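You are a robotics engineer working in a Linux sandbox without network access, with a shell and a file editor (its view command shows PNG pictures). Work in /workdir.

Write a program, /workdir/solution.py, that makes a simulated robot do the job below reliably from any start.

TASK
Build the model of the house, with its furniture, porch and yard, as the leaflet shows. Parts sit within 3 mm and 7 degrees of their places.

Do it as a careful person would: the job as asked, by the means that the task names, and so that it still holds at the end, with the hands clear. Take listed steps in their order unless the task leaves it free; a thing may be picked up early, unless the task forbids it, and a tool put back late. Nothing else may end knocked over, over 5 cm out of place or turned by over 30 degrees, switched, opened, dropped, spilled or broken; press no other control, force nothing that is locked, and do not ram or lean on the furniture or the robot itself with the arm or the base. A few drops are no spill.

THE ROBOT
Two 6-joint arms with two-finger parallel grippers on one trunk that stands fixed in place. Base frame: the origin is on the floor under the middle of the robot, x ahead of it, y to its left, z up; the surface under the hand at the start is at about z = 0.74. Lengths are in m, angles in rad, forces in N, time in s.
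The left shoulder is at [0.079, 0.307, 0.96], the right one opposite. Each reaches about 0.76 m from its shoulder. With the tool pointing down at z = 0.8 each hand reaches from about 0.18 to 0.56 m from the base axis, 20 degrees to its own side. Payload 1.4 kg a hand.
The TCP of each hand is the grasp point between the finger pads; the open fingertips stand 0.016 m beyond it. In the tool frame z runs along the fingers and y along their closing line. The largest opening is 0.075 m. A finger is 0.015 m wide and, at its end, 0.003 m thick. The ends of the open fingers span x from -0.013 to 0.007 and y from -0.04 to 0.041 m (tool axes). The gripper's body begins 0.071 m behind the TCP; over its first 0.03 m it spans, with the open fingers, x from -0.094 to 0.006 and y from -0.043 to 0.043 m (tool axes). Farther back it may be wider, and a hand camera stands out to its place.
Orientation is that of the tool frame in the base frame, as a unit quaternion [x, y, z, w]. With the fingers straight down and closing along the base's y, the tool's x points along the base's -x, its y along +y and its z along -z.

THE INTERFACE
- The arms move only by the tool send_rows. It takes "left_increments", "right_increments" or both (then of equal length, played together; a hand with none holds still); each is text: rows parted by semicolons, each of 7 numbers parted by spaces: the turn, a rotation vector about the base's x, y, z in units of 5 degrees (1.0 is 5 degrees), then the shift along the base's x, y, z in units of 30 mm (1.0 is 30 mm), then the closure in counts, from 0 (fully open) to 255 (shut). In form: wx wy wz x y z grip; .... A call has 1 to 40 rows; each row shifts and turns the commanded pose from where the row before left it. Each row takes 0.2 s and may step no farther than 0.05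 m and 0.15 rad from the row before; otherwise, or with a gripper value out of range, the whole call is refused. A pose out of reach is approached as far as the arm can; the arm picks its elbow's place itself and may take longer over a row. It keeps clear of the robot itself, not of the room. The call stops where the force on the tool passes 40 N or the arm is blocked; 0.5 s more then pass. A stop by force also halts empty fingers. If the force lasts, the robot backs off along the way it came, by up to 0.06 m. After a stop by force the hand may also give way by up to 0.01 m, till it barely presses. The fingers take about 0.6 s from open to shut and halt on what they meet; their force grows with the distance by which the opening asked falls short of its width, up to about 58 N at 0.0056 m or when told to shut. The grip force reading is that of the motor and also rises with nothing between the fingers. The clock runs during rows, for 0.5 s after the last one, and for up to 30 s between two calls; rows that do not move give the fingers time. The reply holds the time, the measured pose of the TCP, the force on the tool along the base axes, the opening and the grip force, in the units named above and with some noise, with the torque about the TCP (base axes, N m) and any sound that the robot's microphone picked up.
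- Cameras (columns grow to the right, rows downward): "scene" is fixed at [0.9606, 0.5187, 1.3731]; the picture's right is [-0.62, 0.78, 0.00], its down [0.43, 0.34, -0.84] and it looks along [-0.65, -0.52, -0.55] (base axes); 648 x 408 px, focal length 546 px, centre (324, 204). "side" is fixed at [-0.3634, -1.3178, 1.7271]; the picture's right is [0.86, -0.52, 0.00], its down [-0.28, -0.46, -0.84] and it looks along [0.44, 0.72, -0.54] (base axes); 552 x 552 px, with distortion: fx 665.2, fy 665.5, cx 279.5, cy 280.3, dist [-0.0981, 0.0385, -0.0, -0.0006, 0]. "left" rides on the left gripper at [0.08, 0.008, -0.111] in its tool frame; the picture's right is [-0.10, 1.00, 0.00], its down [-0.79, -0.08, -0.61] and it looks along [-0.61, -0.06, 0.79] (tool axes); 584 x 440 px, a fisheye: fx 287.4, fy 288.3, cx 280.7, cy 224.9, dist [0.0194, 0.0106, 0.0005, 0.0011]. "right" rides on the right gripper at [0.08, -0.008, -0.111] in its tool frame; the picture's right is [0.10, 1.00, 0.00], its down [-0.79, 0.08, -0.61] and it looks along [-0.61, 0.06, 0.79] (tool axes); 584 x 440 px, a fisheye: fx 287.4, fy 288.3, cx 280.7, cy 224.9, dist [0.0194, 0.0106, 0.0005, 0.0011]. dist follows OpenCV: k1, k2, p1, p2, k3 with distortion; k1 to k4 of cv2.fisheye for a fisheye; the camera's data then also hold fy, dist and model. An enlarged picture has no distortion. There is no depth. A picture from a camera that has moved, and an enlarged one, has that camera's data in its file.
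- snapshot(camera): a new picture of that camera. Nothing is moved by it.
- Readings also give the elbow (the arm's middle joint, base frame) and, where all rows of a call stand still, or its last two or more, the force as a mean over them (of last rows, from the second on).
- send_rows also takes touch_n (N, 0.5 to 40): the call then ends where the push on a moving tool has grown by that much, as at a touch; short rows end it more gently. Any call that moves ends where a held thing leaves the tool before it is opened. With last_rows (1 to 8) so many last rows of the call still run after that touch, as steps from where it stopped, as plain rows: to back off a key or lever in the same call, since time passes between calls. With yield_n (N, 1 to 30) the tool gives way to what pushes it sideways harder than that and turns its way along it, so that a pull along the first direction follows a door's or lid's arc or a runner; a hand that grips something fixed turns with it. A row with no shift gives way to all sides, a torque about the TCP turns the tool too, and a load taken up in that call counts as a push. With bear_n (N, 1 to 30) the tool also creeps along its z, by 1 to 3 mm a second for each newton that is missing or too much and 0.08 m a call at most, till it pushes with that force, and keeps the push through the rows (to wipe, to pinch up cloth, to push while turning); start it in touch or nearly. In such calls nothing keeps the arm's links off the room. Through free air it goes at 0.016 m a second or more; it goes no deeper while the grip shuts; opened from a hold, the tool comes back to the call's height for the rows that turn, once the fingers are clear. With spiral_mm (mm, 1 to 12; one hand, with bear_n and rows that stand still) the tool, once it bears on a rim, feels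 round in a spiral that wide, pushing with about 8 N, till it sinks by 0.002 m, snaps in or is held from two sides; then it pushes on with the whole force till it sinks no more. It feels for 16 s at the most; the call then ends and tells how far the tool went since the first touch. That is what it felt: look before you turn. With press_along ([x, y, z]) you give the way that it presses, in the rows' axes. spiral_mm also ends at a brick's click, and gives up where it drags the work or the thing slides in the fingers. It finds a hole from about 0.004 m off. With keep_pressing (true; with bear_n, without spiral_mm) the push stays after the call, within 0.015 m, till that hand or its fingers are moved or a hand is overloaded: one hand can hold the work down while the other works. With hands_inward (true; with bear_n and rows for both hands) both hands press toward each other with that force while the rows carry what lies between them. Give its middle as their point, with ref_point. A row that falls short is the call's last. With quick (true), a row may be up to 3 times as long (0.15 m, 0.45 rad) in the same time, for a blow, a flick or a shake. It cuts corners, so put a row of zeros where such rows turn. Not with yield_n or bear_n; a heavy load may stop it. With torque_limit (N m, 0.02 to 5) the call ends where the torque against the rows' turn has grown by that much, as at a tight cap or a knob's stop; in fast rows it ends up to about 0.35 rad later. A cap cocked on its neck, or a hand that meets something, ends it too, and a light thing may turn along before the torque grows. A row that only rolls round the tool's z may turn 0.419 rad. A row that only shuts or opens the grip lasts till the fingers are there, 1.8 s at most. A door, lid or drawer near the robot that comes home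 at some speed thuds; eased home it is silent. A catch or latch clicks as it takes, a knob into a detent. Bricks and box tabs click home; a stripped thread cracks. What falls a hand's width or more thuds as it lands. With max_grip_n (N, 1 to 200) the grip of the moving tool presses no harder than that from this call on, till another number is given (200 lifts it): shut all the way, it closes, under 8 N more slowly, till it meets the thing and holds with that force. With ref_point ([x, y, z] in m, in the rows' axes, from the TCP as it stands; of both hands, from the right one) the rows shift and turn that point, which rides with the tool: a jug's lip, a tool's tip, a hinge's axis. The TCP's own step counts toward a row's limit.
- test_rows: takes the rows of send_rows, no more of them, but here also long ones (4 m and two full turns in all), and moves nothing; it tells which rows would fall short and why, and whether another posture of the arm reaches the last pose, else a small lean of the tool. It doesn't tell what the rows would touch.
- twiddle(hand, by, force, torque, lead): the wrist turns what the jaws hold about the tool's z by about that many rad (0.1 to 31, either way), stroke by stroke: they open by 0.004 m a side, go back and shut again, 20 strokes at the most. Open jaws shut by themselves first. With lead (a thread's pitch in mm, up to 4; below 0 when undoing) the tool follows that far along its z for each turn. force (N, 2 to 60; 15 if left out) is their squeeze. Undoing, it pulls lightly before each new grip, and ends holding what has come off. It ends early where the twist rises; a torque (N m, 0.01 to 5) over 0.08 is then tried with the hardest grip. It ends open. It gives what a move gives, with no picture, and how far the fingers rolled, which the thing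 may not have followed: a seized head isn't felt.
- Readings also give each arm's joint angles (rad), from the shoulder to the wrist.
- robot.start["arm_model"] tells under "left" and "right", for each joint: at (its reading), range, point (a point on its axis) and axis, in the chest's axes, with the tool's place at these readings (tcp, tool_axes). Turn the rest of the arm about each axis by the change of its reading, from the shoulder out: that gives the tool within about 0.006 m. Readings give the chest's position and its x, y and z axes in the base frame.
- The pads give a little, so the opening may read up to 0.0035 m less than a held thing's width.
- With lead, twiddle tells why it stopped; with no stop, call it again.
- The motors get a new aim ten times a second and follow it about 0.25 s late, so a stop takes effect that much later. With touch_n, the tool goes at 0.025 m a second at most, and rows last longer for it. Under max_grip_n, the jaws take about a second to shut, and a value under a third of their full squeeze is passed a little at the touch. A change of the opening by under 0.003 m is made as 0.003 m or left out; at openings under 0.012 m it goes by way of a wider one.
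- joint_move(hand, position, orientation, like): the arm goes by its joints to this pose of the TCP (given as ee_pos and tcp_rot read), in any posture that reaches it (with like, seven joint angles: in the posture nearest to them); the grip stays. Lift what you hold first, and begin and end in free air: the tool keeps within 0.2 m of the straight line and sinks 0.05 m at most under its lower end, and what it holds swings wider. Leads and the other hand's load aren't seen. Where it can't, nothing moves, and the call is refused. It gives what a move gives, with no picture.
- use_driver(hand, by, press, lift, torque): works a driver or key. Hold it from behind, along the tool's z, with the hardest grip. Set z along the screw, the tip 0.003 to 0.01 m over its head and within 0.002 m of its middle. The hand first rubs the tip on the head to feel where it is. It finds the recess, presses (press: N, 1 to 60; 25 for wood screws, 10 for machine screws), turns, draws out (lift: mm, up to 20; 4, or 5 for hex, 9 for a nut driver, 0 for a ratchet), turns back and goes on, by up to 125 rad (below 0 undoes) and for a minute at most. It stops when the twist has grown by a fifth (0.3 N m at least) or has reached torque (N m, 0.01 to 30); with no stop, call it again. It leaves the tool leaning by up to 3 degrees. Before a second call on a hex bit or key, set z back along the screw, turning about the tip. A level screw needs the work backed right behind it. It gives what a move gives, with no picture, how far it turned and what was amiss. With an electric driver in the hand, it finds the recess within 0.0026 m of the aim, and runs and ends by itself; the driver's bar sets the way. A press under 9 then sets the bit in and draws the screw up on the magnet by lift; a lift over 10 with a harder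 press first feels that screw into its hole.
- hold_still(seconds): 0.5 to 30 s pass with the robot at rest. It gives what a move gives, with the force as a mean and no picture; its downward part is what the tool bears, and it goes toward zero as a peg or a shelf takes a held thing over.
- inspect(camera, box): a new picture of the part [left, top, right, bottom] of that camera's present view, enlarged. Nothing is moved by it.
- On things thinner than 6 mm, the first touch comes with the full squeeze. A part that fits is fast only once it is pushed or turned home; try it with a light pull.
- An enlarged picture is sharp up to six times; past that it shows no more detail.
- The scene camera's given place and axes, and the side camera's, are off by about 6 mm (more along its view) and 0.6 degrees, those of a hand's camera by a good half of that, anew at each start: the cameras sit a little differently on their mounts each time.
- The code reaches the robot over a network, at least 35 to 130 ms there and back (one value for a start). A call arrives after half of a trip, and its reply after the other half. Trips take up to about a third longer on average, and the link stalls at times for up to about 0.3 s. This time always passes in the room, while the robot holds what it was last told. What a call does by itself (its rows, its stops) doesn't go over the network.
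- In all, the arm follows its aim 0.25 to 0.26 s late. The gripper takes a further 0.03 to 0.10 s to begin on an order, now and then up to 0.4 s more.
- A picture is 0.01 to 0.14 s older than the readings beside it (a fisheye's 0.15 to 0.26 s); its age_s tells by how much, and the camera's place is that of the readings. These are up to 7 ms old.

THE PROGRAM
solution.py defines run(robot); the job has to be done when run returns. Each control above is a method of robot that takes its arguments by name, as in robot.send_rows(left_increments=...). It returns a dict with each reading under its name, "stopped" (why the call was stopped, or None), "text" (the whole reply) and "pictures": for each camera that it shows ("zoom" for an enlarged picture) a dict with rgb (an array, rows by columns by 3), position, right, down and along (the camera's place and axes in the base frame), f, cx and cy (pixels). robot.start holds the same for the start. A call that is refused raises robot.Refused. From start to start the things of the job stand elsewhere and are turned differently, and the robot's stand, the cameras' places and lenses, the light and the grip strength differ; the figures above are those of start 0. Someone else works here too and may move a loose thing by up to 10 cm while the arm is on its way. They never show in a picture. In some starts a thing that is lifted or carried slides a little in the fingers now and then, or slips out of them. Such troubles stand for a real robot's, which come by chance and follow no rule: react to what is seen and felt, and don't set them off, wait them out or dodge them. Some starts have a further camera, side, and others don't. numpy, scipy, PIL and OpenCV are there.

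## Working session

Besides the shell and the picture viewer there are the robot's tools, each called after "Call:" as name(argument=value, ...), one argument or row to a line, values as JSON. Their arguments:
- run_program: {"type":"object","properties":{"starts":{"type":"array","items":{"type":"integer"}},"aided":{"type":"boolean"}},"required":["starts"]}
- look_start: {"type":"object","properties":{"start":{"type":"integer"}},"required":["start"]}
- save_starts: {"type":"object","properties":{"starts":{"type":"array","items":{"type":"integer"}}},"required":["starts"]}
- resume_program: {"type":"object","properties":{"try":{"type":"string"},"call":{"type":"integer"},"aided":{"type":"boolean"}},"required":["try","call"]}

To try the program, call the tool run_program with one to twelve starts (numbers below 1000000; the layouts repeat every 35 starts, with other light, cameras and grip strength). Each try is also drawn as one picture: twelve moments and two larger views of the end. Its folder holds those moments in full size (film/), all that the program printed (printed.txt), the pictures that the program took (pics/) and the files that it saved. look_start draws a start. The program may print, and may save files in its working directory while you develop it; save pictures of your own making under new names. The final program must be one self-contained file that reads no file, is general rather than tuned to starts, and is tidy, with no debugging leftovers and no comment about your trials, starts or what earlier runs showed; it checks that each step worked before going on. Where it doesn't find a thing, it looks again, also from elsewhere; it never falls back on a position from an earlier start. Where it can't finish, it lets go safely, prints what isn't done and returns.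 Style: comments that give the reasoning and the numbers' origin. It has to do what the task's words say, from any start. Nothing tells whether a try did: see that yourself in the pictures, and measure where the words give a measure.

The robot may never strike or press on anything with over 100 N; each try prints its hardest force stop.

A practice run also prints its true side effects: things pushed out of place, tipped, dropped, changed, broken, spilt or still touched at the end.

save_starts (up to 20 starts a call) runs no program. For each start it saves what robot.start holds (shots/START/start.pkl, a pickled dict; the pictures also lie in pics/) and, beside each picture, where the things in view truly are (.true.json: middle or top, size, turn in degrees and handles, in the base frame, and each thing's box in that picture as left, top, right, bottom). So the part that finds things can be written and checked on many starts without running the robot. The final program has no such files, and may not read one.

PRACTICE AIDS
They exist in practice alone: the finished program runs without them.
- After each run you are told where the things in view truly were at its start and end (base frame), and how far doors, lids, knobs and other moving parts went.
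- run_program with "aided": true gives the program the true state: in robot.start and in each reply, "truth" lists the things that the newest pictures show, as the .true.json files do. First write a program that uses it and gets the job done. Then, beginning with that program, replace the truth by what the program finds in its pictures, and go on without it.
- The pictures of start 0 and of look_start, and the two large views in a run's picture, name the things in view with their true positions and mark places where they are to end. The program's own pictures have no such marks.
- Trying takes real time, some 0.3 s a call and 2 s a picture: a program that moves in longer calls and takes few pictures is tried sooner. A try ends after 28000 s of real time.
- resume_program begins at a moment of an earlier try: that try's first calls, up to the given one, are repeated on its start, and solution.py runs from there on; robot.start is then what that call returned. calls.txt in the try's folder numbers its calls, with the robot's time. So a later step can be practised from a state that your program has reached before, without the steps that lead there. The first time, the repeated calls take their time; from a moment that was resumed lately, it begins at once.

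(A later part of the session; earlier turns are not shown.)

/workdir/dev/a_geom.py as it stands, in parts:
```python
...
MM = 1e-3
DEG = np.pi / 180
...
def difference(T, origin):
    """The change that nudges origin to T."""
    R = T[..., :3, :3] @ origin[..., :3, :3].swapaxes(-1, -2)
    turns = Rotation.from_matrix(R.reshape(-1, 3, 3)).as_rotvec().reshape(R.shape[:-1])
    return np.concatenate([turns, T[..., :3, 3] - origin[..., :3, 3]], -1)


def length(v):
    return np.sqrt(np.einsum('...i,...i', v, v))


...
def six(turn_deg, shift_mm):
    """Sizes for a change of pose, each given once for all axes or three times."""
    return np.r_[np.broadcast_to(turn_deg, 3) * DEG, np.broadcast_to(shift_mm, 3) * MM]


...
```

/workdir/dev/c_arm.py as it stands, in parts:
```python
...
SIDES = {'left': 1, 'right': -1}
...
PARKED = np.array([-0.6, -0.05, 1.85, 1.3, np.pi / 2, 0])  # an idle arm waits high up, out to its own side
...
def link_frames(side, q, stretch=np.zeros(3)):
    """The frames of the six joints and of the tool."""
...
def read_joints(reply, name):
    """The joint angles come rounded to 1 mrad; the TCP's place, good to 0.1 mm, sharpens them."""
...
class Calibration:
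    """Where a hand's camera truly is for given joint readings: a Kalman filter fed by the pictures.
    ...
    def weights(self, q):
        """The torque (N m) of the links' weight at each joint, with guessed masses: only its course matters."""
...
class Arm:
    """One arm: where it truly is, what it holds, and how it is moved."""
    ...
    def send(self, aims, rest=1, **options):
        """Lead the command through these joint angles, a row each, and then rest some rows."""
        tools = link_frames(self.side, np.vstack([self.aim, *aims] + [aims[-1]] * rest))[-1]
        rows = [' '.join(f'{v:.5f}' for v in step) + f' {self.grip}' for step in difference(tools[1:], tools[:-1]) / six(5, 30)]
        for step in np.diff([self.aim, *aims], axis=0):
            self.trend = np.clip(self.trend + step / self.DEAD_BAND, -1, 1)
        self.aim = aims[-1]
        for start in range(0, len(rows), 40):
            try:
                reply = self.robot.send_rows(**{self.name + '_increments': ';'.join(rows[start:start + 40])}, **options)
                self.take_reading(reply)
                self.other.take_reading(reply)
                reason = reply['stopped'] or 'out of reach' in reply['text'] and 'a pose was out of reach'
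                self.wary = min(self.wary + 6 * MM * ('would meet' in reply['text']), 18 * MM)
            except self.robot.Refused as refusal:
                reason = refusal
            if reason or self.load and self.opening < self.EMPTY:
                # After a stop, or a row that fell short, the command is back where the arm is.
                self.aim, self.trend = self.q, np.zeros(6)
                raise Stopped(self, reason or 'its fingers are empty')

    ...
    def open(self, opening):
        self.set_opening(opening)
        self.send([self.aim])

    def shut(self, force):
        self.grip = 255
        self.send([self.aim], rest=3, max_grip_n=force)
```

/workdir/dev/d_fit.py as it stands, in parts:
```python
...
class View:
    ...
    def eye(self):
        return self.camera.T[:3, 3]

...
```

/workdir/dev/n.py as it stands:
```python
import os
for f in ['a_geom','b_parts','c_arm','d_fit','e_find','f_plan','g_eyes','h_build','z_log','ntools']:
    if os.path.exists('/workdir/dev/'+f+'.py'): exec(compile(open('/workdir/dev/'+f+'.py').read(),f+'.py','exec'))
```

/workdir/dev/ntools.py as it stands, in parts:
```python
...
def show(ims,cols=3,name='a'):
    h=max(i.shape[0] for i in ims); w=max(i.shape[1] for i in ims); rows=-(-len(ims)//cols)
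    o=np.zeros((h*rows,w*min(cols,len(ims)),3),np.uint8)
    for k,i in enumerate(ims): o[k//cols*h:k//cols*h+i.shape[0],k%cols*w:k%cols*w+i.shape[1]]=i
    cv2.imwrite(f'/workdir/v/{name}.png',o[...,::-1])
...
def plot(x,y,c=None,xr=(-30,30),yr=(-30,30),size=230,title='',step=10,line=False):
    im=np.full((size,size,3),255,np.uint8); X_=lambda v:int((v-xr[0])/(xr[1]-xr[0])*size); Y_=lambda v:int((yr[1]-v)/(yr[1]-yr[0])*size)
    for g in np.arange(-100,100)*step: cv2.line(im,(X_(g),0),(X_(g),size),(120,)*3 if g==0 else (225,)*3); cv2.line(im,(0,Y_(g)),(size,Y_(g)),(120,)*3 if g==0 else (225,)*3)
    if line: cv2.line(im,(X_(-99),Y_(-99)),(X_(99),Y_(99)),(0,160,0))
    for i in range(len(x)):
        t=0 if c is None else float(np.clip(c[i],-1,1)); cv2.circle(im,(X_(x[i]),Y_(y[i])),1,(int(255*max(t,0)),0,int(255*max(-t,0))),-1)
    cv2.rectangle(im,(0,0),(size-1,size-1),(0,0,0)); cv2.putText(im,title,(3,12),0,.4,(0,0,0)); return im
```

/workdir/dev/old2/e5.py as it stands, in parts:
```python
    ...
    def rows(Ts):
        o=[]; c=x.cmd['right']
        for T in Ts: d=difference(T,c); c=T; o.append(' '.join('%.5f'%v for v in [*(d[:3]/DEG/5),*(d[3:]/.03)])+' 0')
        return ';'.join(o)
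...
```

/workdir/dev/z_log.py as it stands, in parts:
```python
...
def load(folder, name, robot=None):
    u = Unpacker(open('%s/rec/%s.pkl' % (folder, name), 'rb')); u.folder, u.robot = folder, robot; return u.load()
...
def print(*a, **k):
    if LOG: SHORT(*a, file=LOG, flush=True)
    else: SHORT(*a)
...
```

View /workdir/v/a.png

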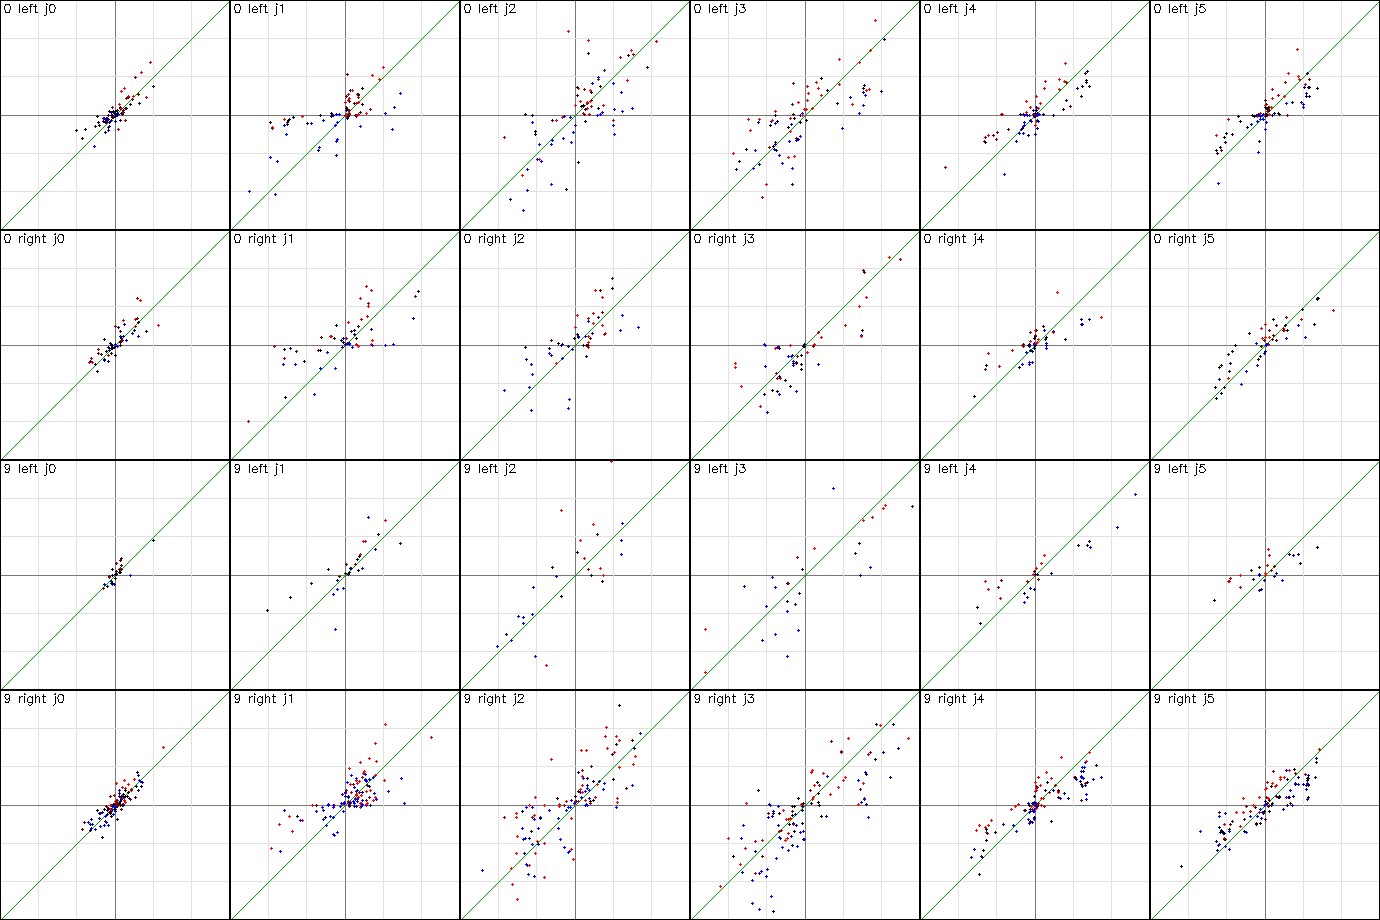

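```bash
cd /workdir/dev; cat > j2.py <<'E'
exec(open('n.py').read())
def data(F,arm):
    moves,sends=pickle.load(open('../runs/%s/rec/moves.pkl'%F,'rb'))
    S=[s for s in sends if s[0]==arm]; cal=Calibration(SIDES[arm],np.eye(4),PARKED); R=[]
    for a,b in zip(S,S[1:]):
        if b[5]>len(moves): continue
        aims=np.vstack([a[1][-1],b[1]]); 
        R.append(dict(n=len(b[1]),d=aims[-1]-aims[0],last=aims[-1]-aims[max(0,len(aims)-3)],l0=a[1][-1]-a[2],l1=b[1][-1]-b[2],t0=a[3],t1=b[3],w=cal.weights(b[2]),q=b[2],dq=b[2]-a[2],load=b[4],grip=0,F=np.array(moves[b[5]-1][2].get(arm+'_ft_force',[0,0,0])),call=b[5]))
    return {k:np.array([r[k] for r in R]) for k in R[0]}
def rob(A,y):
    w=np.ones(len(y))
    for _ in range(20):
        c=np.linalg.lstsq(A*w[:,None],y*w,rcond=None)[0]; r=y-A@c; s=1.48*np.median(np.abs(r))+1e-9; w=1/np.sqrt(1+(r/(2.5*s))**2)
    return c,r,s
if __name__=='__main__':
  for F,arm in (('023_start0','left'),('023_start0','right'),('023_start9','right'),('023_start6','left')):
    D=data(F,arm); moving=np.abs(D['d']).max(1)>1e-5; small=moving&(D['n']==1); big=D['n']>1
    print(F,arm,small.sum(),big.sum())
    for j in range(6):
        g=lambda k:D[k][:,j]*(1e3 if k in('l0','l1','d','dq') else 1); one=np.ones(len(small))
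        cb,r,sb=rob(np.c_[one,g('w'),g('t1')][big],g('l1')[big]); sag=cb[0]+cb[1]*g('w')
        now=(g('l1')-g('l0')-Arm.DEAD_BAND[j]*1e3*(g('t1')-g('t0')))[small]
        c,r,s=rob(np.c_[one,g('l0')-sag,g('t1'),g('t0'),g('d').clip(-15,15)][small],(g('l1')-sag)[small])
        print('  j%d big'%j,cb.round(1),'sd %.1f'%sb,'| small now sd %.1f'%(1.48*np.median(np.abs(now))),'fit',c.round(2),'sd %.1f'%s)
E
OMP_NUM_THREADS=1 python3 j2.py
```

```text
023_start0 left 83 248
  j0 big [-3.4  0.   1.9] sd 2.6 | small now sd 1.8 fit [-0.22  0.76  0.43 -0.15  0.23] sd 1.3
  j1 big [ 3.9 -0.3  5.2] sd 5.0 | small now sd 2.6 fit [-0.23  0.79  4.12 -3.7   0.28] sd 2.4
  j2 big [14.  -4.6  3.8] sd 8.5 | small now sd 4.7 fit [ 1.23  0.79  3.96 -3.79 -0.22] sd 4.0
  j3 big [3.9 9.  6.6] sd 7.6 | small now sd 4.9 fit [-1.04  0.83  3.95 -4.58 -0.02] sd 4.3
  j4 big [-1.6  5.2  4.1] sd 2.8 | small now sd 2.3 fit [-0.35  0.81  3.96 -3.57 -0.15] sd 1.9
  j5 big [-8.3  0.   3.7] sd 4.0 | small now sd 2.3 fit [-0.15  0.87  3.82 -3.77 -0.28] sd 2.0
023_start0 right 57 252
  j0 big [0.8 0.  2.6] sd 3.8 | small now sd 1.7 fit [-0.19  0.87  0.23 -0.6   0.13] sd 1.3
  j1 big [-5.2 -0.4  5.4] sd 5.2 | small now sd 2.6 fit [-0.46  0.74  5.81 -5.29 -0.09] sd 2.6
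  j2 big [ 7.1 -1.1  3. ] sd 5.3 | small now sd 4.2 fit [ 2.36  0.87  1.83 -4.57  0.07] sd 4.8
  j3 big [2.3 1.1 4.4] sd 6.0 | small now sd 4.1 fit [-0.94  0.8   0.42 -2.16  0.26] sd 4.4
  j4 big [ 0.4 -7.5  5. ] sd 3.7 | small now sd 2.0 fit [-0.17  0.95  3.58 -4.33 -0.09] sd 1.7
  j5 big [2.  0.  3.6] sd 4.6 | small now sd 3.0 fit [ 0.03  0.81  0.26 -0.76  0.21] sd 3.0
023_start9 right 119 465
  j0 big [-5.5  0.   2.6] sd 4.9 | small now sd 1.5 fit [ 0.08  0.97  1.12 -1.15 -0.07] sd 1.1
  j1 big [ 8.5 -1.7  7.3] sd 9.7 | small now sd 2.9 fit [ 0.05  0.95  1.27 -2.33  0.4 ] sd 2.5
  j2 big [-38.3  10.6   2.3] sd 12.9 | small now sd 5.2 fit [ 0.7   0.81  1.43 -3.   -0.03] sd 4.9
  j3 big [-13.   -9.    4.2] sd 9.4 | small now sd 6.0 fit [-0.89  0.77  3.25 -4.11 -0.04] sd 4.6
  j4 big [-1.  -9.7  4.1] sd 4.3 | small now sd 3.2 fit [ 0.04  0.84  1.18 -1.57  0.17] sd 2.5
  j5 big [-5.4  0.   3.5] sd 6.2 | small now sd 3.5 fit [ 0.34  0.95  1.36 -2.66 -0.01] sd 2.3
023_start6 left 45 192
  j0 big [0.2 0.  1.6] sd 3.0 | small now sd 1.6 fit [ 0.21  0.97  0.69 -0.4   0.15] sd 1.3
  j1 big [ 0.7 -0.   7.4] sd 4.0 | small now sd 4.8 fit [ 0.4   1.07  2.04 -3.08  0.44] sd 1.9
  j2 big [ 5.6 -0.2  3.8] sd 5.6 | small now sd 4.0 fit [ 0.03  1.03 -1.27  0.76  0.41] sd 1.7
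  j3 big [-8.3  6.5  4.3] sd 5.5 | small now sd 8.2 fit [ 1.82  1.04 -6.09  3.86  0.92] sd 3.3
  j4 big [-1.5 -6.2  5.4] sd 3.1 | small now sd 1.9 fit [-0.83  0.91  4.08 -2.79  0.01] sd 0.9
  j5 big [-2.6  0.   3.8] sd 4.2 | small now sd 2.0 fit [ 1.17  1.07  5.85 -6.82 -0.7 ] sd 1.0
```

```bash
cd /workdir/dev; cat > j3.py <<'E'
exec(open('n.py').read()); use('j2.py')
A=[]
for F in ('023_start0','023_start9','023_start5','023_start6'):
  for arm in SIDES:
    D=data(F,arm); s=SIDES[arm]
    cmd=difference(link_frames(s,D['q']+D['l1'])[-1],link_frames(s,D['q']+D['l1']-D['d'])[-1]); got=difference(link_frames(s,D['q'])[-1],link_frames(s,D['q']-D['dq'])[-1])
    want=D['d']-Arm.DEAD_BAND*(D['t1']-D['t0']); w6=difference(link_frames(s,D['q']-D['dq']+want)[-1],link_frames(s,D['q']-D['dq'])[-1])
    A.append(np.c_[D['n'],(D['dq']-want)*1e3,(got-w6)/six(1,1),length(cmd[:,3:])/MM,length(cmd[:,:3])/DEG,D['load'],length(w6[:,3:])/MM,(got-cmd)/six(1,1),cmd/six(1,1)])
A=np.vstack(A); sm=(A[:,0]==1)&(A[:,13]>.01); B=A[sm]; B=B[np.abs(B[:,10:13]).max(1)<5]
print(len(B)); print(np.corrcoef(B[:,1:7].T).round(1)); print(np.corrcoef(B[:,7:13].T).round(1)); print(B[:,1:13].std(0))
for lo,hi in ((0,1),(1,2),(2,3),(3,5),(5,8),(8,20)):
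    b=B[(B[:,13]>lo)&(B[:,13]<=hi)]; print(lo,hi,len(b),'mean',b[:,7:13].mean(0).round(2),'sd',b[:,7:13].std(0).round(2))
for lo,hi in ((2,3),(4,5),(6,8),(9,40)):
    b=A[(A[:,0]>=lo)&(A[:,0]<=hi)]; b=b[np.abs(b[:,10:13]).max(1)<8]; print('rows',lo,hi,len(b),'mean',b[:,7:13].mean(0).round(2),'sd',b[:,7:13].std(0).round(2))
b=A[(A[:,0]==1)&(A[:,13]<=.01)]; print('still',len(b),np.median(np.abs(b[:,7:13]),0))
show([plot(B[:,23+k],B[:,17+k],None,(-1.5,1.5) if k<3 else (-10,10),(-1.5,1.5) if k<3 else (-5,5),300,'err vs cmd %d'%k,.5 if k<3 else 1) for k in range(6)],3)
E
OMP_NUM_THREADS=1 python3 j3.py
```

```text
Traceback (most recent call last):
  File "/workdir/dev/j3.py", line 10, in <module>
    print(len(B)); print(np.corrcoef(B[:,1:7].T).round(1)); print(np.corrcoef(B[:,7:13].T).round(1)); print(B[:,1:13].std(0))
    ~~~~~^^^^^^^^
  File "z_log.py", line 67, in print
    else: SHORT(*a)
          ~~~~~^^^^
  File "z_log.py", line 67, in print
    else: SHORT(*a)
          ~~~~~^^^^
  File "z_log.py", line 67, in print
    else: SHORT(*a)
          ~~~~~^^^^
RecursionError: maximum recursion depth exceeded
```

View /workdir/v/a.png

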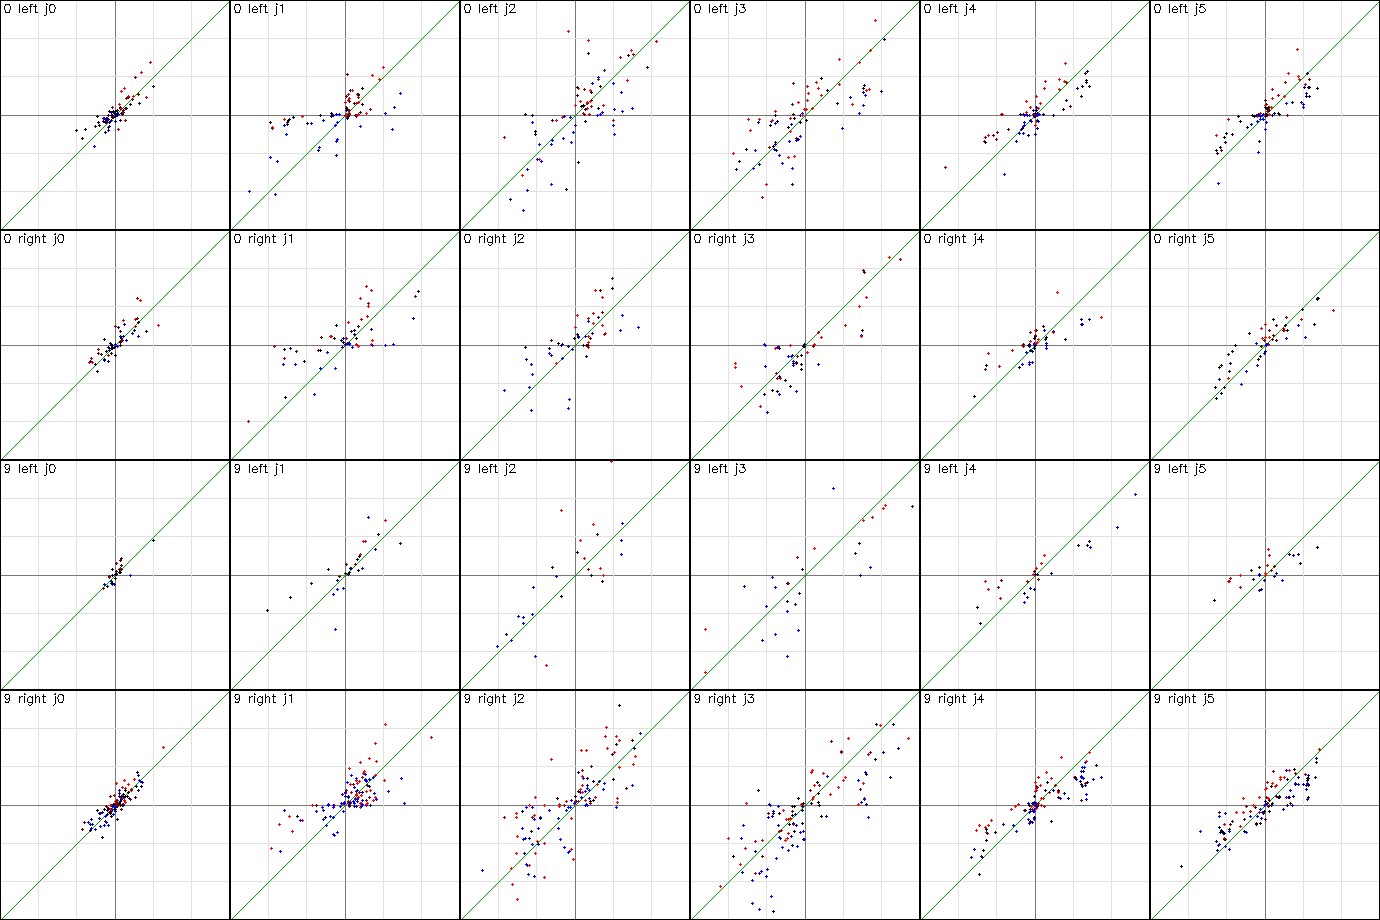

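```bash
cd /workdir/dev; sed -i "1s/.*/if 'MM' not in globals(): exec(open('n.py').read())/" j2.py; OMP_NUM_THREADS=1 python3 j3.py
```

```text
415
[[ 1.   0.1 -0.  -0.   0.4  0.2]
 [ 0.1  1.  -0.5  0.2  0.1  0. ]
 [-0.  -0.5  1.  -0.7 -0.  -0. ]
 [-0.   0.2 -0.7  1.  -0.   0. ]
 [ 0.4  0.1 -0.  -0.   1.   0.1]
 [ 0.2  0.  -0.   0.   0.1  1. ]]
[[ 1.  -0.   0.   0.   0.6  0. ]
 [-0.   1.  -0.  -0.7 -0.  -0.4]
 [ 0.  -0.   1.  -0.   0.2 -0. ]
 [ 0.  -0.7 -0.   1.   0.   0.4]
 [ 0.6 -0.   0.2  0.   1.   0. ]
 [ 0.  -0.4 -0.   0.4  0.   1. ]]
[1.823 3.436 6.673 6.306 3.306 3.446 0.222 0.241 0.202 1.062 0.947 1.477]
0 1 8 mean [-0.09  0.    0.09 -0.02  0.04 -0.03] sd [0.17 0.21 0.26 0.67 0.4  0.68]
1 2 64 mean [ 0.    0.01 -0.02 -0.19 -0.08 -0.04] sd [0.26 0.19 0.18 0.69 0.87 1.39]
2 3 98 mean [ 0.    0.03 -0.01 -0.1  -0.05  0.05] sd [0.18 0.21 0.17 0.82 0.69 1.3 ]
3 5 166 mean [-0.   -0.    0.02  0.06  0.1   0.16] sd [0.22 0.25 0.2  1.12 0.99 1.42]
5 8 63 mean [ 0.03  0.03 -0.    0.06  0.06 -0.08] sd [0.24 0.28 0.24 1.39 1.01 1.76]
8 20 16 mean [-0.06 -0.02  0.01  0.27 -0.61  0.22] sd [0.27 0.35 0.27 1.45 1.6  2.17]
rows 2 3 0 mean [nan nan nan nan nan nan] sd [nan nan nan nan nan nan]
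rows 4 5 469 mean [ 0.   -0.03  0.    0.05  0.04  0.38] sd [0.24 0.31 0.2  1.23 1.   1.76]
rows 6 8 276 mean [-0.    0.05  0.01 -0.1  -0.01 -0.2 ] sd [0.21 0.28 0.18 1.12 0.87 1.63]
rows 9 40 1398 mean [ 0.01 -0.02  0.    0.05  0.05 -0.07] sd [0.43 0.4  0.24 1.98 1.78 1.7 ]
still 182 [0.102 0.103 0.075 0.356 0.316 1.011]/workdir/dev/j3.py:14: RuntimeWarning: Mean of empty slice.
  b=A[(A[:,0]>=lo)&(A[:,0]<=hi)]; b=b[np.abs(b[:,10:13]).max(1)<8]; print('rows',lo,hi,len(b),'mean',b[:,7:13].mean(0).round(2),'sd',b[:,7:13].std(0).round(2))
numpy/_core/_methods.py:136: RuntimeWarning: invalid value encountered in divide
  ret = um.true_divide(
numpy/_core/_methods.py:222: RuntimeWarning: Degrees of freedom <= 0 for slice
  ret = _var(a, axis=axis, dtype=dtype, out=out, ddof=ddof,
numpy/_core/_methods.py:180: RuntimeWarning: invalid value encountered in divide
  arrmean = um.true_divide(arrmean, div, out=arrmean,
numpy/_core/_methods.py:211: RuntimeWarning: invalid value encountered in divide
  ret = um.true_divide(
```

```bash
cd /workdir/dev; cat > j4.py <<'E'
exec(open('n.py').read()); use('j2.py')
for F in ('023_start0','023_start9'):
    moves,sends=pickle.load(open('../runs/%s/rec/moves.pkl'%F,'rb')); n=0
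    for i in range(1,len(moves)):
        name,k,r=moves[i]; p=moves[i-1][2]
        if name!='send_rows': continue
        arm='left' if 'left_increments' in k else 'right'; rows=np.array([r_.split() for r_ in k[arm+'_increments'].split(';')],float)
        if np.abs(rows[:,:6]).max()<1e-4 and 'max_grip_n' not in k and n<9 and arm+'_ee_pos' in p:
            n+=1; print(i+1,arm,'prev',moves[i-1][0],'dt %.1f'%(r['t']-p['t']),((read_joints(r,arm)-read_joints(p,arm))*1e3).round(1),(np.subtract(r[arm+'_ee_pos'],p[arm+'_ee_pos'])/MM).round(1))
    # drift between calls
    d=[]
    for i in range(1,len(moves)):
        if moves[i][0]!='send_rows' and moves[i-1][0]=='send_rows' and 'left_ee_pos' in moves[i][2]:
            arm='left' if 'left_increments' in moves[i-1][1] else 'right'; d.append(np.subtract(moves[i][2][arm+'_ee_pos'],moves[i-1][2][arm+'_ee_pos'])/MM)
    print(len(d),np.std(d,0) if d else list(moves[5][2]))
print(moves[200][2]['text'][:900]); print(moves[200][1])
E
OMP_NUM_THREADS=1 python3 j4.py
```

```text
15 left prev send_rows dt 1.3 [-0.6 -3.2 -1.4  2.  -3.7 -5.6] [ 0.  -0.3  1.2]
33 right prev send_rows dt 1.4 [ 0.5 -1.2  3.5 -5.1 -2.9 -6.8] [ 0.   0.7 -0.9]
112 right prev send_rows dt 0.7 [-0.1 -0.   0.2  0.2 -0.3  0.1] [-0.1 -0.1 -0.1]
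592 left prev send_rows dt 0.8 [ 1.1  0.2  0.  -0.2  0.4  0.1] [ 0.1  0.  -0.1]
903 right prev send_rows dt 0.7 [-2.2 -0.  -0.1  0.3  1.7  0. ] [-0.4 -0.5  0.1]
0 ['stopped', 'text', 'taken']
14 left prev send_rows dt 1.4 [-0.5  2.1 -0.4  3.  -1.4 -2.2] [ 0.   0.6 -0.4]
19 left prev send_rows dt 0.8 [ 0.4  0.2  0.1 -0.  -0.1  0. ] [ 0.   0.  -0.1]
33 right prev send_rows dt 1.4 [-0.3 -1.2  5.8 -0.3 -2.7 -1.5] [-1.5 -0.6 -0.9]
70 right prev send_rows dt 0.8 [ 0.2  0.1  0.2  0.1 -0.1  0. ] [-0.1  0.1 -0.1]
1192 left prev send_rows dt 0.8 [ 0.1 -0.9  0.3 -0.3  0.1  1.7] [0.  0.  0.2]
1195 left prev send_rows dt 0.8 [ 1.3  0.5  0.  -0.4 -0.1  0.2] [ 0.3 -0.1 -0.2]
1344 left prev send_rows dt 0.8 [ 0.1 -0.1 -0.4  1.4 -0.1  0.2] [-0.1  0.   0. ]
1443 left prev send_rows dt 0.8 [-0.3 -0.3 -0.2 -0.1 -1.7 -2. ] [-0.1  0.   0.3]
1654 right prev send_rows dt 1.2 [-1.3  6.6  0.3 -0.9  1.6  1.6] [-0.3 -0.5 -1.3]
0 ['stopped', 'text', 'taken']
2.98 times; it has an f, cx and cy of its own
{'camera': 'right', 'box': [194, 77, 368, 251]}
```

```bash
cd /workdir/dev; cat > pl <<'E'
#!/usr/bin/env python3
# pl run : one line per take / put
import sys,re,glob
def sq(l): return re.sub(r'\[ ','[',re.sub(r'(?<=\S) +',' ',l.strip())).replace('. ',' ').replace('.]',']').replace('-0 ','0 ')
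f=glob.glob('/workdir/runs/%s*/log.txt'%sys.argv[1])[0]; a,b=(int(sys.argv[2]),int(sys.argv[3])) if len(sys.argv)>2 else (0,99999); line=''; c=0; rel=[]
def flush():
    global line,rel
    if line and a<=c0<=b: print(line,*rel[-3:])
    line='';rel=[]
c0=0
for l in open(f):
    l=sq(l); m=re.search(r'\bc(\d+)\b',l)
    if m: c=int(m[1])
    if l.startswith(('TAKE','PUT')): flush(); c0=c; w=l.split(); line=' '.join([w[0][0]+w[1][1:],w[2][0],w[3]]+(['SPOT'] if 'SPOT' in l else [])+['L'+re.findall(r'lean (\d+)',l)[-1]])
    elif l.startswith('shut'): line+=' '+l
    elif l.startswith('rel'): rel.append(l[4:])
    elif l.startswith('TROUBLE'): flush(); a<=c<=b and print('  !',l[8:])
    elif l.startswith('confirm'): flush(); c0=c; line='  '+' '.join(l.split()[:2])
    elif l.startswith('near') and line.startswith('  confirm'): line+=' '+re.search(r'\d\.\d\d',l)[0]+' '+l[l.index('['):l.index(']')+1]
    elif l.startswith('STEP'): flush()
flush()
E
chmod +x pl; ./pl 023_start0 100 1100 | uniq | cut -c1-170
```

```text
P106 l sofa L0 [0 -0.4 0 1 0.7 12 ] [0.1 -0.4 0 1.5 1.1 12.7] [-1.1 0.4 0.1 -1.1 -1.8 6.5]
  ! c129 step 1 the sofa did not go in
P129 l sofa L1 [-0.5 0.5 0.3 -0.9 -2.1 7.6] [0.1 -0.3 -0.4 0.4 0.9 -0.1] [2.2 -2.2 -0.9 0.3 0.8 -0.4]
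T147 l table L10 shut 25.3 34.1 [0 -0.1 -0.3 0.2 0.6 -0.1]
P154 l table SPOT L10 [0.3 -0.3 -0.1 0.5 2.3 3 ] [-0.1 -0.3 0 -0.8 -0.8 0.4] [0.1 0.2 0.1 -1 -0.7 0.3]
T172 r table L0 shut 25.0 33.5 [0 -0.1 -0.2 -0.1 0 -1 ]
P179 r table L0 [0.3 0.8 0.1 1.4 -1.9 38.1] [0 -0.8 0 -0.4 -1 12.2] [0.1 0.8 0.2 -1.3 1.7 6.9]
  ! c195 step 2 the table did not go in
  confirm roof 0.40 [2.8 -2.7 -2.4 2.7 3.6 -2.9]
P202 r table L1 [0 -0.3 0.1 -0.2 0.9 10.2] [0.4 0.1 0 0 0 0.1] [0 0.3 0.1 -0.3 0.2 -0.2]
T218 l doorway_w L0 shut 5.5 36.2 [-0.2 0 -0.2 -0.8 0.3 -1.8]
P225 l doorway_w L0 [0.1 0.3 -0.2 -1.2 -1.3 8.7] [-0.4 -0.1 0.2 0.1 0.5 -0.2] [0 0 0.1 0.1 0.3 -0.4]
T246 l long_bric L10
  ! c246 step 4 the right arm has no free way
T246 l long_bric L10
  ! c246 step 4 the right arm has no free way
T246 l long_bric L10
  ! c246 step 4 the right arm has no free way
T246 l long_bric L10 shut 5.3 32.1 [0 -0.1 0 0.2 -0.1 0 ]
P256 l long_bric L10 [-1.5 0 0.5 -1.3 0.3 64 ] [0.4 -0.3 -0.1 1.8 -1 13.6] [1.4 0 0.2 -0.1 1.6 7.6]
  ! c276 step 4 the long brick wall did not go in
P276 l long_bric L10 [-0.2 0.1 0.2 -1.4 -1.1 10.6] [-0.9 0 0 0.5 -1.6 0.1] [-0.7 0 0.1 0.4 -1.6 0.2]
T292 l short_bri L20 shut 5.3 35.8 [-0.2 0.1 -0.1 -0.1 -0.2 0 ]
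P299 l short_bri L20 [0.2 0 -0.1 0 0.2 13 ] [-0.2 -0.1 -0.2 -0.1 -0.2 0.1] [0 -0.1 0 -0.1 -0.2 0.1]
T329 l short_bri L10 shut 5.3 35.6 [-0.1 0.2 0 -0.8 -0.2 -0.2]
P338 l short_bri L10 [0.4 -0.2 0.1 0.6 -0.1 52 ] [-0.1 -0.1 0.1 0.5 -0.1 11.1] [-2 0.2 -0.1 1 -2.6 7.5]
  ! c366 step 6 the short brick wall did not go in
P366 l short_bri L10 [0.1 0.1 0 1 0.4 11.9] [-0.2 -0.1 0.2 0.1 -0.1 -0.1] [-0.2 0.1 0.2 0.1 -0.1 0 ]
T391 r column L0 shut 9.2 35.5 [-0.1 -0.1 0.4 0.4 0.4 1.7]
P399 r column L0 [0.1 -0.2 0.1 0.5 -0.3 12.8] [0 -0.2 0.6 -0.3 -0.1 -0.2] [0 -0.1 1.1 -0.3 0 -0.1]
T417 r column L10 shut 9.2 35.5 [-0.2 -0.1 0.3 1 -0.2 -1.3]
P423 r column L10 [-0.1 0.1 0.5 0.1 0.5 11.2] [0 0.2 0.3 -0.1 -0.2 -0.1] [0.1 -0.1 0.1 0.2 0.1 -0.1]
T440 l porch_roo L0 shut 57.5 35.3 [0.4 0 0 0.4 1.3 0.3]
P450 l porch_roo L0 [-0.3 0.3 0.1 -1.1 -2.2 8.7] [0 -0.1 -0.4 0.1 -0.2 0.8] [0.7 -0.3 -0.1 -0.4 -0.5 1.1]
T470 r sign L10 shut 35.0 32.7 [-0.2 0.1 -0.4 -1 0 -0.4]
P479 r sign L10 [-0.2 0.2 0.4 -1 -0.7 12.2] [-0.1 -0.1 -0.1 0.4 0.1 0 ] [0.2 0 -0.3 0.4 0.1 0.2]
T497 r tree L0 shut 24.8 33.6 [0 0.1 -0.1 0.5 -0.2 0.2]
P507 r tree L0 [-0.3 -0.6 -0.9 1.5 -1.8 9.8] [0.2 -0.1 -1 0.7 0 0 ] [-0.3 0.1 -5.3 0.5 -0.1 0.2]
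T528 r tree L0 shut 25.0 33.4 [0 0 0.2 -0.4 0 -1.3]
P536 r tree L0 [0.2 0.4 0.3 -0.6 0.1 11.9] [-0.2 0.1 0 0.3 -0.4 0.3] [-0.1 -0.1 -6.4 0.2 -0.3 0.5]
  confirm column 0.27 [0.2 0.1 -6.6 10.5 -0.2 0.2]
  confirm column 0.47 [10.7 17.4 -15.5 1.4 7.6 4.2]
T594 r porch_roo L11 shut 57.5 33.8 [-0.1 0 0.3 0.7 -1 0.2]
P603 r porch_roo SPOT L10 [-0.4 -0.2 0.1 0.7 -0.4 4 ] [-0.1 0.1 0 -0.4 -0.7 0.1] [0.7 0.1 0 -0.4 -0.3 0.2]
T620 r sign L10 shut 35.2 34.2 [0.1 -0.1 0 0.3 0.2 0.2]
P631 r sign SPOT L10 [0.2 -0.7 0.1 0.6 0.5 11.7] [-0.1 0.3 0 0.8 0.2 0.4] [-0.5 -0.1 -0.1 0.7 0.3 0.5]
  ! c648 step 8 no grasp brings the column to its place
  confirm column 0.35 [2.2 -9.1 0.5 1.2 -10.5 5.8]
T656 r upper_flo L0 shut 31.8 34.7 [0 0 0 1.2 0.4 0.1]
  ! c664 step 8 no grasp brings the column to its place
P664 r upper_flo SPOT L0 [0.2 -0.3 -0.1 1.2 0.7 3.9] [-0.1 0 0.1 -0.1 -0.2 0 ] [0 0 0.3 0 0.2 0.1]
  ! c684 step 8 no grasp brings the column to its place
  confirm column 0.33 [-39.5 -8.7 2.7 3.6 -10.7 3.2]
  ! c692 step 8 no grasp brings the column to its place
  confirm column 0.18 [34.3 38.6 -15.9 -0.1 1.8 23.3]
  confirm column 0.46 [1.7 -0.7 1.3 0.9 0.4 0.4]
T718 r porch_roo L11 shut 57.5 33.5 [0 0.1 -0.1 -1.3 0.8 0.5]
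P725 r porch_roo L10 [-0.2 -0.2 0.4 0.4 -0.7 10.3] [0.4 0.2 -0.3 -0.9 1.1 1 ] [0 0.1 -0.1 -0.5 0.6 1.1]
T746 r sign L10 shut 35.2 33.7 [0.1 0.2 0 -0.6 0.1 -1 ]
P754 r sign L10 [-0.1 0.1 0.3 -0.2 -1.4 11.7] [0.1 -0.1 0 0.1 0.2 -0.1] [0.2 -0.2 -0.3 0.2 0.2 0.1]
T772 r upper_flo L10 shut 31.8 33.9 [0 0.1 -0.2 -0.1 0 -0.2]
P780 r upper_flo L10 [0.1 0 -0.1 -1.1 -0.5 10.9] [0.2 0 -0.1 -0.5 1.4 0.6] [0.1 0 0 -0.4 1.4 0.3]
T802 l bed L9 shut 48.3 33.8 [-0.1 0 0 0.2 -0.1 -0.6]
P810 l bed L10 [0.5 -1.6 -0.4 -0.7 0.3 9.5] [0.1 0.1 -0.1 0 0.1 0.4] [0.8 -0.4 -0.3 0 0.3 0.1]
T831 l bed L30 shut 48.3 32.8 [0.1 -0.1 0.1 0.1 0 0.2]
P842 l bed SPOT L30 [-1 -0.9 0 -1.1 0.4 2.3] [-0.4 -0.3 0.1 1.2 -1.3 0.4] [-0.2 0.6 -0.1 1.5 -1 0.3]
T861 l upper_flo L10 shut 21.7 35.6 [0 0.1 0.2 -0.2 0.1 -2.5]
P871 l upper_flo L10 [0.1 0 0.1 0.8 -0.6 12.5] [0.3 0 0 -0.3 0.9 0.4] [0 0 0.1 -0.3 0.8 0.3]
T893 r bed L11
  ! c897 step 14 the bed does not show before the right hand
  confirm bed 0.47 [-1.7 -0.4 0.4 0.1 0.4 -0.2]
T905 l bed L41 shut 48.3 34.0 [0 0.1 0.2 0.2 -0.2 0.1]
P915 l bed L40 [0.5 0.9 0.2 0.1 0.4 10.1] [-0.2 -1.3 0.3 0.5 0.7 1.9] [0.8 -1.7 0.1 0.4 0.2 0.1]
T938 l bed L32 shut 48.0 34.1 [0.1 0.4 -0.3 -1.5 -0.6 0.3]
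P948 l bed SPOT L30 [-0.2 0.5 0.6 0.9 -0.7 2.9] [0.4 -0.1 0.3 -0.1 3.9 1.1] [-0.2 1.5 -0.2 -0.5 3.8 1 ]
  ! c967 step 13 the bed does not sit well
  confirm bed 0.54 [-0.8 -0.5 0.3 -0.3 0.2 0.3]
T974 l upper_flo L10 shut 21.7 34.3 [0 0 -0.3 -0.3 0.6 -2.1]
P983 l upper_flo L10 [-0.1 0.1 0 -1 -0.5 10.7] [0.1 -0.1 0.1 0.7 1.3 0.4] [0.1 0 0.1 0.7 1.3 0.4]
T1000 l bed L19 shut 48.3 32.8 [0.2 0 0.1 0.6 0 -1 ]
P1008 l bed L20 [0.5 -2.6 -0.5 0.2 1 9.1] [0.3 -0.4 0.4 0.1 0.8 0.7] [0.9 -1.1 0.2 -0.1 0.9 -0.1]
T1029 l bed L41
  ! c1032 step 13 the bed needs another grasp
T1032 r upper_flo L10 shut 31.8 34.5 [0 0 -0.1 -0.1 -0.1 0.1]
P1041 r upper_flo SPOT L10
  ! c1041 step 13 the right arm has no free way
P1041 r upper_flo SPOT L10
  ! c1041 step 13 the right arm has no free way
P1041 r upper_flo SPOT L10
  ! c1041 step 13 the right arm has no free way
P1041 r upper_flo SPOT L10
  ! c1041 step 13 the right arm has no free way
P1041 r upper_flo SPOT L10
  ! c1041 step 13 the right arm has no free way
P1041 r upper_flo SPOT L10 [0.1 -0.2 -0.1 1 -1 4 ] [0.2 -0.1 0 -0.1 1.1 0.1] [0.2 -0.1 -0.2 0.1 1.7 0.3]
T1060 r upper_flo L10 shut 31.8 34.9 [-0.2 0.5 0.1 -0.7 -0.6 -1.5]
P1068 r upper_flo L10
  ! c1069 step 13 the right arm has no free way
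P1069 r upper_flo L10
  ! c1069 step 13 the right arm has no free way
P1069 r upper_flo L10
  ! c1069 step 13 the right arm has no free way
P1069 r upper_flo L10
  ! c1069 step 13 the right arm has no free way
P1069 r upper_flo L10
  ! c1069 step 13 the right arm has no free way
P1069 r upper_flo L10
  ! c1069 step 13 the right arm has no free way
P1069 r upper_flo L10
  ! c1069 step 13 the right arm has no free way
P1069 r upper_flo L10
  ! c1069 step 13 the right arm has no free way
P1069 r upper_flo L10
  ! c1069 step 13 the right arm has no free way
P1069 r upper_flo SPOT L10 [-0.1 0.2 -0.1 0 0.4 4.1] [0.2 -0.2 0 1.2 -0.6 -0.2] [0.1 -0.2 -0.1 0.3 -1 -0.3]
```

```bash
cd /workdir/runs; for r in 00[3-9]_* 01[0-9]_start0; do echo "$r: $(ls $r | tr '\n' ' ') $(wc -l < $r/calls.txt)"; done 2>/dev/null | cut -c1-160; ls /workdir/dev/old* /workdir/*.py /workdir/*.md 2>/dev/null | tr '\n' ' ' | cut -c1-1500; for r in 016 017 018; do head -c 500 ${r}_start0/printed.txt; echo; done
```

```text
003_start9: calls.txt film film.png pics printed.txt solution.py  4
004_start0: calls.txt film film.png pics printed.txt solution.py  19
005_start0: calls.txt film film.png pics printed.txt solution.py  23
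006_start1: calls.txt film film.png log.pkl pics printed.txt solution.py  95
007_start1: calls.txt film film.png log.pkl pics printed.txt solution.py  183
008_start1: calls.txt film film.png log.pkl pics printed.txt solution.py  67
009_start1: calls.txt film film.png log.pkl pics printed.txt solution.py  430
015_start0: calls.txt film film.png log.txt pics printed.txt rec solution.py  162
016_start0: calls.txt film film.png log.txt pics printed.txt rec solution.py  74
017_start0: calls.txt film film.png log.txt pics printed.txt rec solution.py  80
018_start0: calls.txt film film.png log.txt pics printed.txt rec solution.py  3
019_start0: calls.txt film film.png log.txt pics printed.txt rec solution.py  63
/workdir/NOTES.md /workdir/dev/old_g_eyes.txt /workdir/solution.py  /workdir/dev/old: a_geom.py b_parts.py c_fit.py d_arm.py  /workdir/dev/old2: c_fit.py d_arm.py data67.pkl e1.py e2.py e3.py e4.py e5.py e6.py h.py kin.py t1.py t10.py t11.py t12.py t13.py t14.py t15.py t16.py t17.py t18.py t19.py t2.py t20.py t21.py t22.py t23.py t3.py t4.py t5.py t6.py t7.py t8.py t9.py th_left.pkl th_right.pkl tools.py x_exp.py  /workdir/dev/old5: a_geom.py b_parts.py c_arm.py d_fit.py e_find.py f_plan.py g_eyes.py h_build.py z_log.py 
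fast [  1.5   3.9   1.1  -5.0   2.8   3.3] [  0.6   3.1   3.7   1.8   2.2   1.4]
fastrest [  3.1  -0.4   6.3  -6.4   3.4   4.4] [  1.2   2.7   3.7   2.2   1.7   1.6]
slow [ -0.6  -6.5  25.2 -15.2  -0.9   0.5] [  1.8   4.0   6.2   3.7   2.8   3.2]
ease [ -0.8 -13.3  41.3 -25.7  -1.4   2.2] [  1.0   2.4   3.8   2.6   1.8   1.8]
degauss [ -2.0 -22.7  42.2 -22.0  -8.1  -1.4] [  1.0   2.3   3.6   2.5   1.1   1.9]
jump [  0.1 -12.6  42.6 -26.4  -3.2   0.7] [  0.8   3.0   7.2   4.8   1.6   1.6]


Traceback (most recent call last):
  File "solution.py", line 2088, in run
    for k in range(8): probe('same')
                       ~~~~~^^^^^^^^
  File "solution.py", line 2087, in probe
    arm.send([a0 - 0.05 * h, a0 - 0.05 * h, a0 - 0.025 * h, a0]); note(t)
    ~~~~~~~~^^^^^^
```

```bash
cd /workdir/runs; sed -n '/^def run(robot)/,$p' 016_start0/solution.py | tail -32 | cut -c1-220; echo ----; sed -n '/^def run(robot)/,$p' 019_start0/solution.py | tail -32 | cut -c1-220; head -c 2500 019_start0/printed.txt
```

```text
def run(robot):
    global LOG
    robot = Recorder(robot); LOG = open('log.txt', 'w'); b = Builder(robot); arm = b.arms[0]
    np.set_printoptions(formatter={'float': lambda v: '%5.1f' % v})
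    b.park(arm.other)
    q0 = joints_for(1, pose(about(2, -1.0) @ DOWN, (0.37, 0.02, 0.9))); arm.follow([q0]); a0 = arm.aim.copy(); DB = Arm.DEAD_BAND
    def note(t): print(t, 'aim', (arm.aim - a0) * 1e3, 'q', (arm.q - q0) * 1e3, 'lead', (arm.aim - arm.q) * 1e3); return (arm.aim - arm.q) * 1e3
    h = np.array([1, 1, 1, -1, 1, 1])
    for s in [1] * 10 + [-1] * 14 + [1] * 6:
        arm.send([arm.aim + s * h * 0.002], rest=0); note('step')
    for name, prof, rest in (('fast', (3, 3, 2, 1, .4, 0), 1), ('fastrest', (3, 3, 2, 1, .4, 0), 5), ('slow', np.r_[4, 4, np.linspace(4, 0, 16)], 1), ('ease', np.r_[4, 4, 4 * .7 ** np.arange(12), 0], 1),
                             ('degauss', (2, 2, -1.7, -1.7, 1.4, 1.4, -1.1, -1.1, .8, .8, -.5, -.5, 0), 1), ('jump', (5, 5, 5, 0), 2)):
        L = []
        for k in range(7):
            arm.send(a0 + RANDOM.normal(size=6) * 0.003 - np.outer(prof, h * DB), rest=rest); L.append(note(name))
        both(name, np.mean(L, 0), np.std(L, 0))
----
def run(robot):
    global LOG
    robot = Recorder(robot); LOG = open('log.txt', 'w'); b = Builder(robot); arm = b.arms[0]
    np.set_printoptions(formatter={'float': lambda v: '%5.1f' % v})
    b.park(arm.other)
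    q0 = joints_for(1, pose(about(2, -1.0) @ DOWN, (0.37, 0.02, 0.84))); arm.follow([joints_for(1, pose(about(2, -1.0) @ DOWN, (0.35, 0.05, 0.92))), q0]); a0 = arm.aim.copy(); E = np.eye(6)
    def note(t): print(t, 'aim', (arm.aim - a0) * 1e3, 'lead', (arm.aim - arm.q) * 1e3)
    h = np.array([1, 1, 1, -1, 1, 1])
    def probe(t):
        arm.send([a0 - 0.04 * h, a0 - 0.04 * h, a0 - 0.02 * h, a0]); note(t)
    for k in range(8): probe('same')
    for k in range(3):
        arm.send([a0 + 0.002 * h * (-1) ** i for i in range(38)] + [a0]); probe('alt2')
    for k in range(3):
        arm.send([a0 + 0.02 * h * (-1) ** i for i in range(38)] + [a0]); probe('alt20')
    for size in (-0.0003, -0.001, -0.003):
      for k in range(2):
        arm.send([a0 + size * h * i for i in range(1, 39)]); note('ramp%g' % size); arm.send([(a0 + arm.aim) / 2, a0]); probe('after')
    for k in range(22): arm.send([arm.aim + 0.001 * E[2]], rest=0); note('j3')
    probe('end')
```

```bash
cd /workdir/runs; grep -E "^(same|alt|after|ramp|end)" 019_start0/log.txt | sed 's/aim.*lead//' | cut -c1-70; grep -E "^j3" 019_start0/log.txt | sed 's/aim.*lead//' | head -12; grep -E "^step" 016_start0/log.txt | sed 's/aim.* q//' | head -16
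```

```text
same  [  1.0   7.1   0.6  -4.6   8.3   0.6]
same  [  2.6   7.3   4.2  -8.0   6.4   4.4]
same  [  3.2   9.6  -7.8  -1.2   6.3   6.7]
same  [  2.0  18.2  -9.7  -0.5   6.5   3.2]
same  [  2.6  14.1  -5.2  -5.3   4.3   4.8]
same  [  2.3  17.3 -13.5   0.5   4.6   4.9]
same  [  2.6  17.2 -11.6   0.4   8.1   5.0]
same  [  2.4  16.0 -13.7   6.3   6.5   2.8]
alt2  [  0.9  17.2 -14.9   0.2   4.5   0.9]
alt2  [  2.1  17.5 -13.5   0.2   4.8   0.7]
alt2  [  2.6  21.1 -25.5   7.6   6.3   2.8]
alt20  [ -0.7  16.8 -20.5  11.0   5.9  -0.2]
alt20  [  2.6  16.2  -7.1  -1.4   3.2   0.8]
alt20  [  1.0  15.4 -19.4   7.0   4.5   0.9]
ramp-0.0003  [ -5.3   4.5  -6.8   3.1  -5.2  -8.8]
after  [ -3.7  10.4  -7.8  -5.0  -0.7  -0.8]
ramp-0.0003  [ -7.6  -1.4  -0.3  -2.5  -5.0  -8.8]
after  [ -4.8   2.3  16.7 -20.5   1.6  -2.7]
ramp-0.001  [ -9.4 -11.6  -0.6  -2.9 -10.8 -12.6]
after  [ -5.9   7.3  -4.7   0.0  -0.7  -6.0]
ramp-0.001  [-10.4  -8.6 -10.1   7.2  -8.9 -16.3]
after  [ -7.5   7.1 -17.1   5.9   1.2 -11.3]
ramp-0.003  [-12.4  -4.4 -20.1  11.1 -14.8 -13.4]
after  [ -2.1  14.0 -19.0   6.9   3.6  -0.5]
ramp-0.003  [-11.9  -0.4 -27.0  16.8 -11.6 -17.0]
after  [ -5.9  11.4 -22.6  10.6   1.2  -9.4]
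end  [ -6.3   4.8  -6.8   0.5  -2.8  -6.2]
j3  [ -5.7  11.0 -21.2  10.1   1.1  -9.3]
j3  [ -5.8  10.8 -20.1  10.3   1.1  -9.3]
j3  [ -5.7  11.6 -19.3   8.9   1.1  -9.3]
j3  [ -5.0   3.5 -12.7   6.0   1.9  -9.6]
j3  [ -4.9   3.8 -11.8   6.8   1.4  -9.6]
j3  [ -4.9   3.8 -10.8   6.8   1.4  -9.6]
j3  [ -6.2   3.6  -9.9   6.8   1.1  -9.4]
j3  [ -6.4   4.1 -19.3  10.8   1.6  -9.5]
j3  [ -6.6   3.9 -14.4   9.0  -3.3  -9.5]
j3  [ -6.5   4.0 -13.5   8.9  -3.3  -9.5]
j3  [ -6.6   4.0 -12.6   8.8  -3.3  -9.6]
j3  [ -6.5   2.4  -9.6   4.2  -2.7  -9.5]
step  [  1.1  -6.1   9.9  -2.4  -3.8   3.1] lead [  3.1  14.3 -12.1   6.2   0.3   3.0]
step  [  2.4  -0.8  10.1  -4.0  -3.6   3.3] lead [  3.8  11.0 -10.4   5.9   2.1   4.7]
step  [  5.1   2.7   9.4  -2.8  -3.6   5.8] lead [  3.1   9.4  -7.6   2.7   4.2   4.3]
step  [ 11.3  11.7   1.1   3.0   3.4  10.2] lead [ -1.1   2.5   2.7  -5.1  -0.9   1.8]
step  [ 11.2  10.6   4.5  -2.0   2.4  10.2] lead [  0.9   5.5   1.3  -2.2   2.2   3.8]
step  [ 10.9  11.4   9.4  -5.6   2.4  10.1] lead [  3.3   6.7  -1.6  -0.6   4.1   6.0]
step  [ 12.9  12.2  15.2  -7.0   2.3  13.4] lead [  3.3   8.0  -5.4  -1.1   6.2   4.6]
step  [ 13.7  19.7   7.1  -7.1   8.6  13.5] lead [  4.4   2.5   4.7  -3.0   1.9   6.5]
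step  [ 18.8  20.5   7.2  -5.6   8.9  17.4] lead [  1.4   3.6   6.6  -6.5   3.6   4.7]
step  [ 19.4  21.2  20.2 -12.6   8.6  17.5] lead [  2.8   4.9  -4.4  -1.5   5.9   6.5]
step  [ 19.0  20.4  21.0 -11.6   8.8  17.4] lead [  1.2   3.8  -7.2  -0.5   3.7   4.6]
step  [ 16.2  20.4  10.5 -12.1   8.7  16.9] lead [  2.0   1.8   1.3   1.9   1.8   3.2]
step  [ 16.5  20.7  10.2  -9.6   7.4  20.1] lead [ -0.3  -0.5  -0.5   1.5   1.1  -2.0]
step  [ 15.7  20.4  10.5  -9.2   6.9  18.4] lead [ -1.5  -2.3  -2.7   3.1  -0.4  -2.4]
step  [ 15.2  20.3   5.1  -4.4   7.1  18.3] lead [ -3.0  -4.1   0.7   0.3  -2.6  -4.2]
step  [ 13.6  20.7  -5.3   3.0   7.0  18.6] lead [ -3.4  -6.5   9.1  -5.2  -4.5  -6.5]
```

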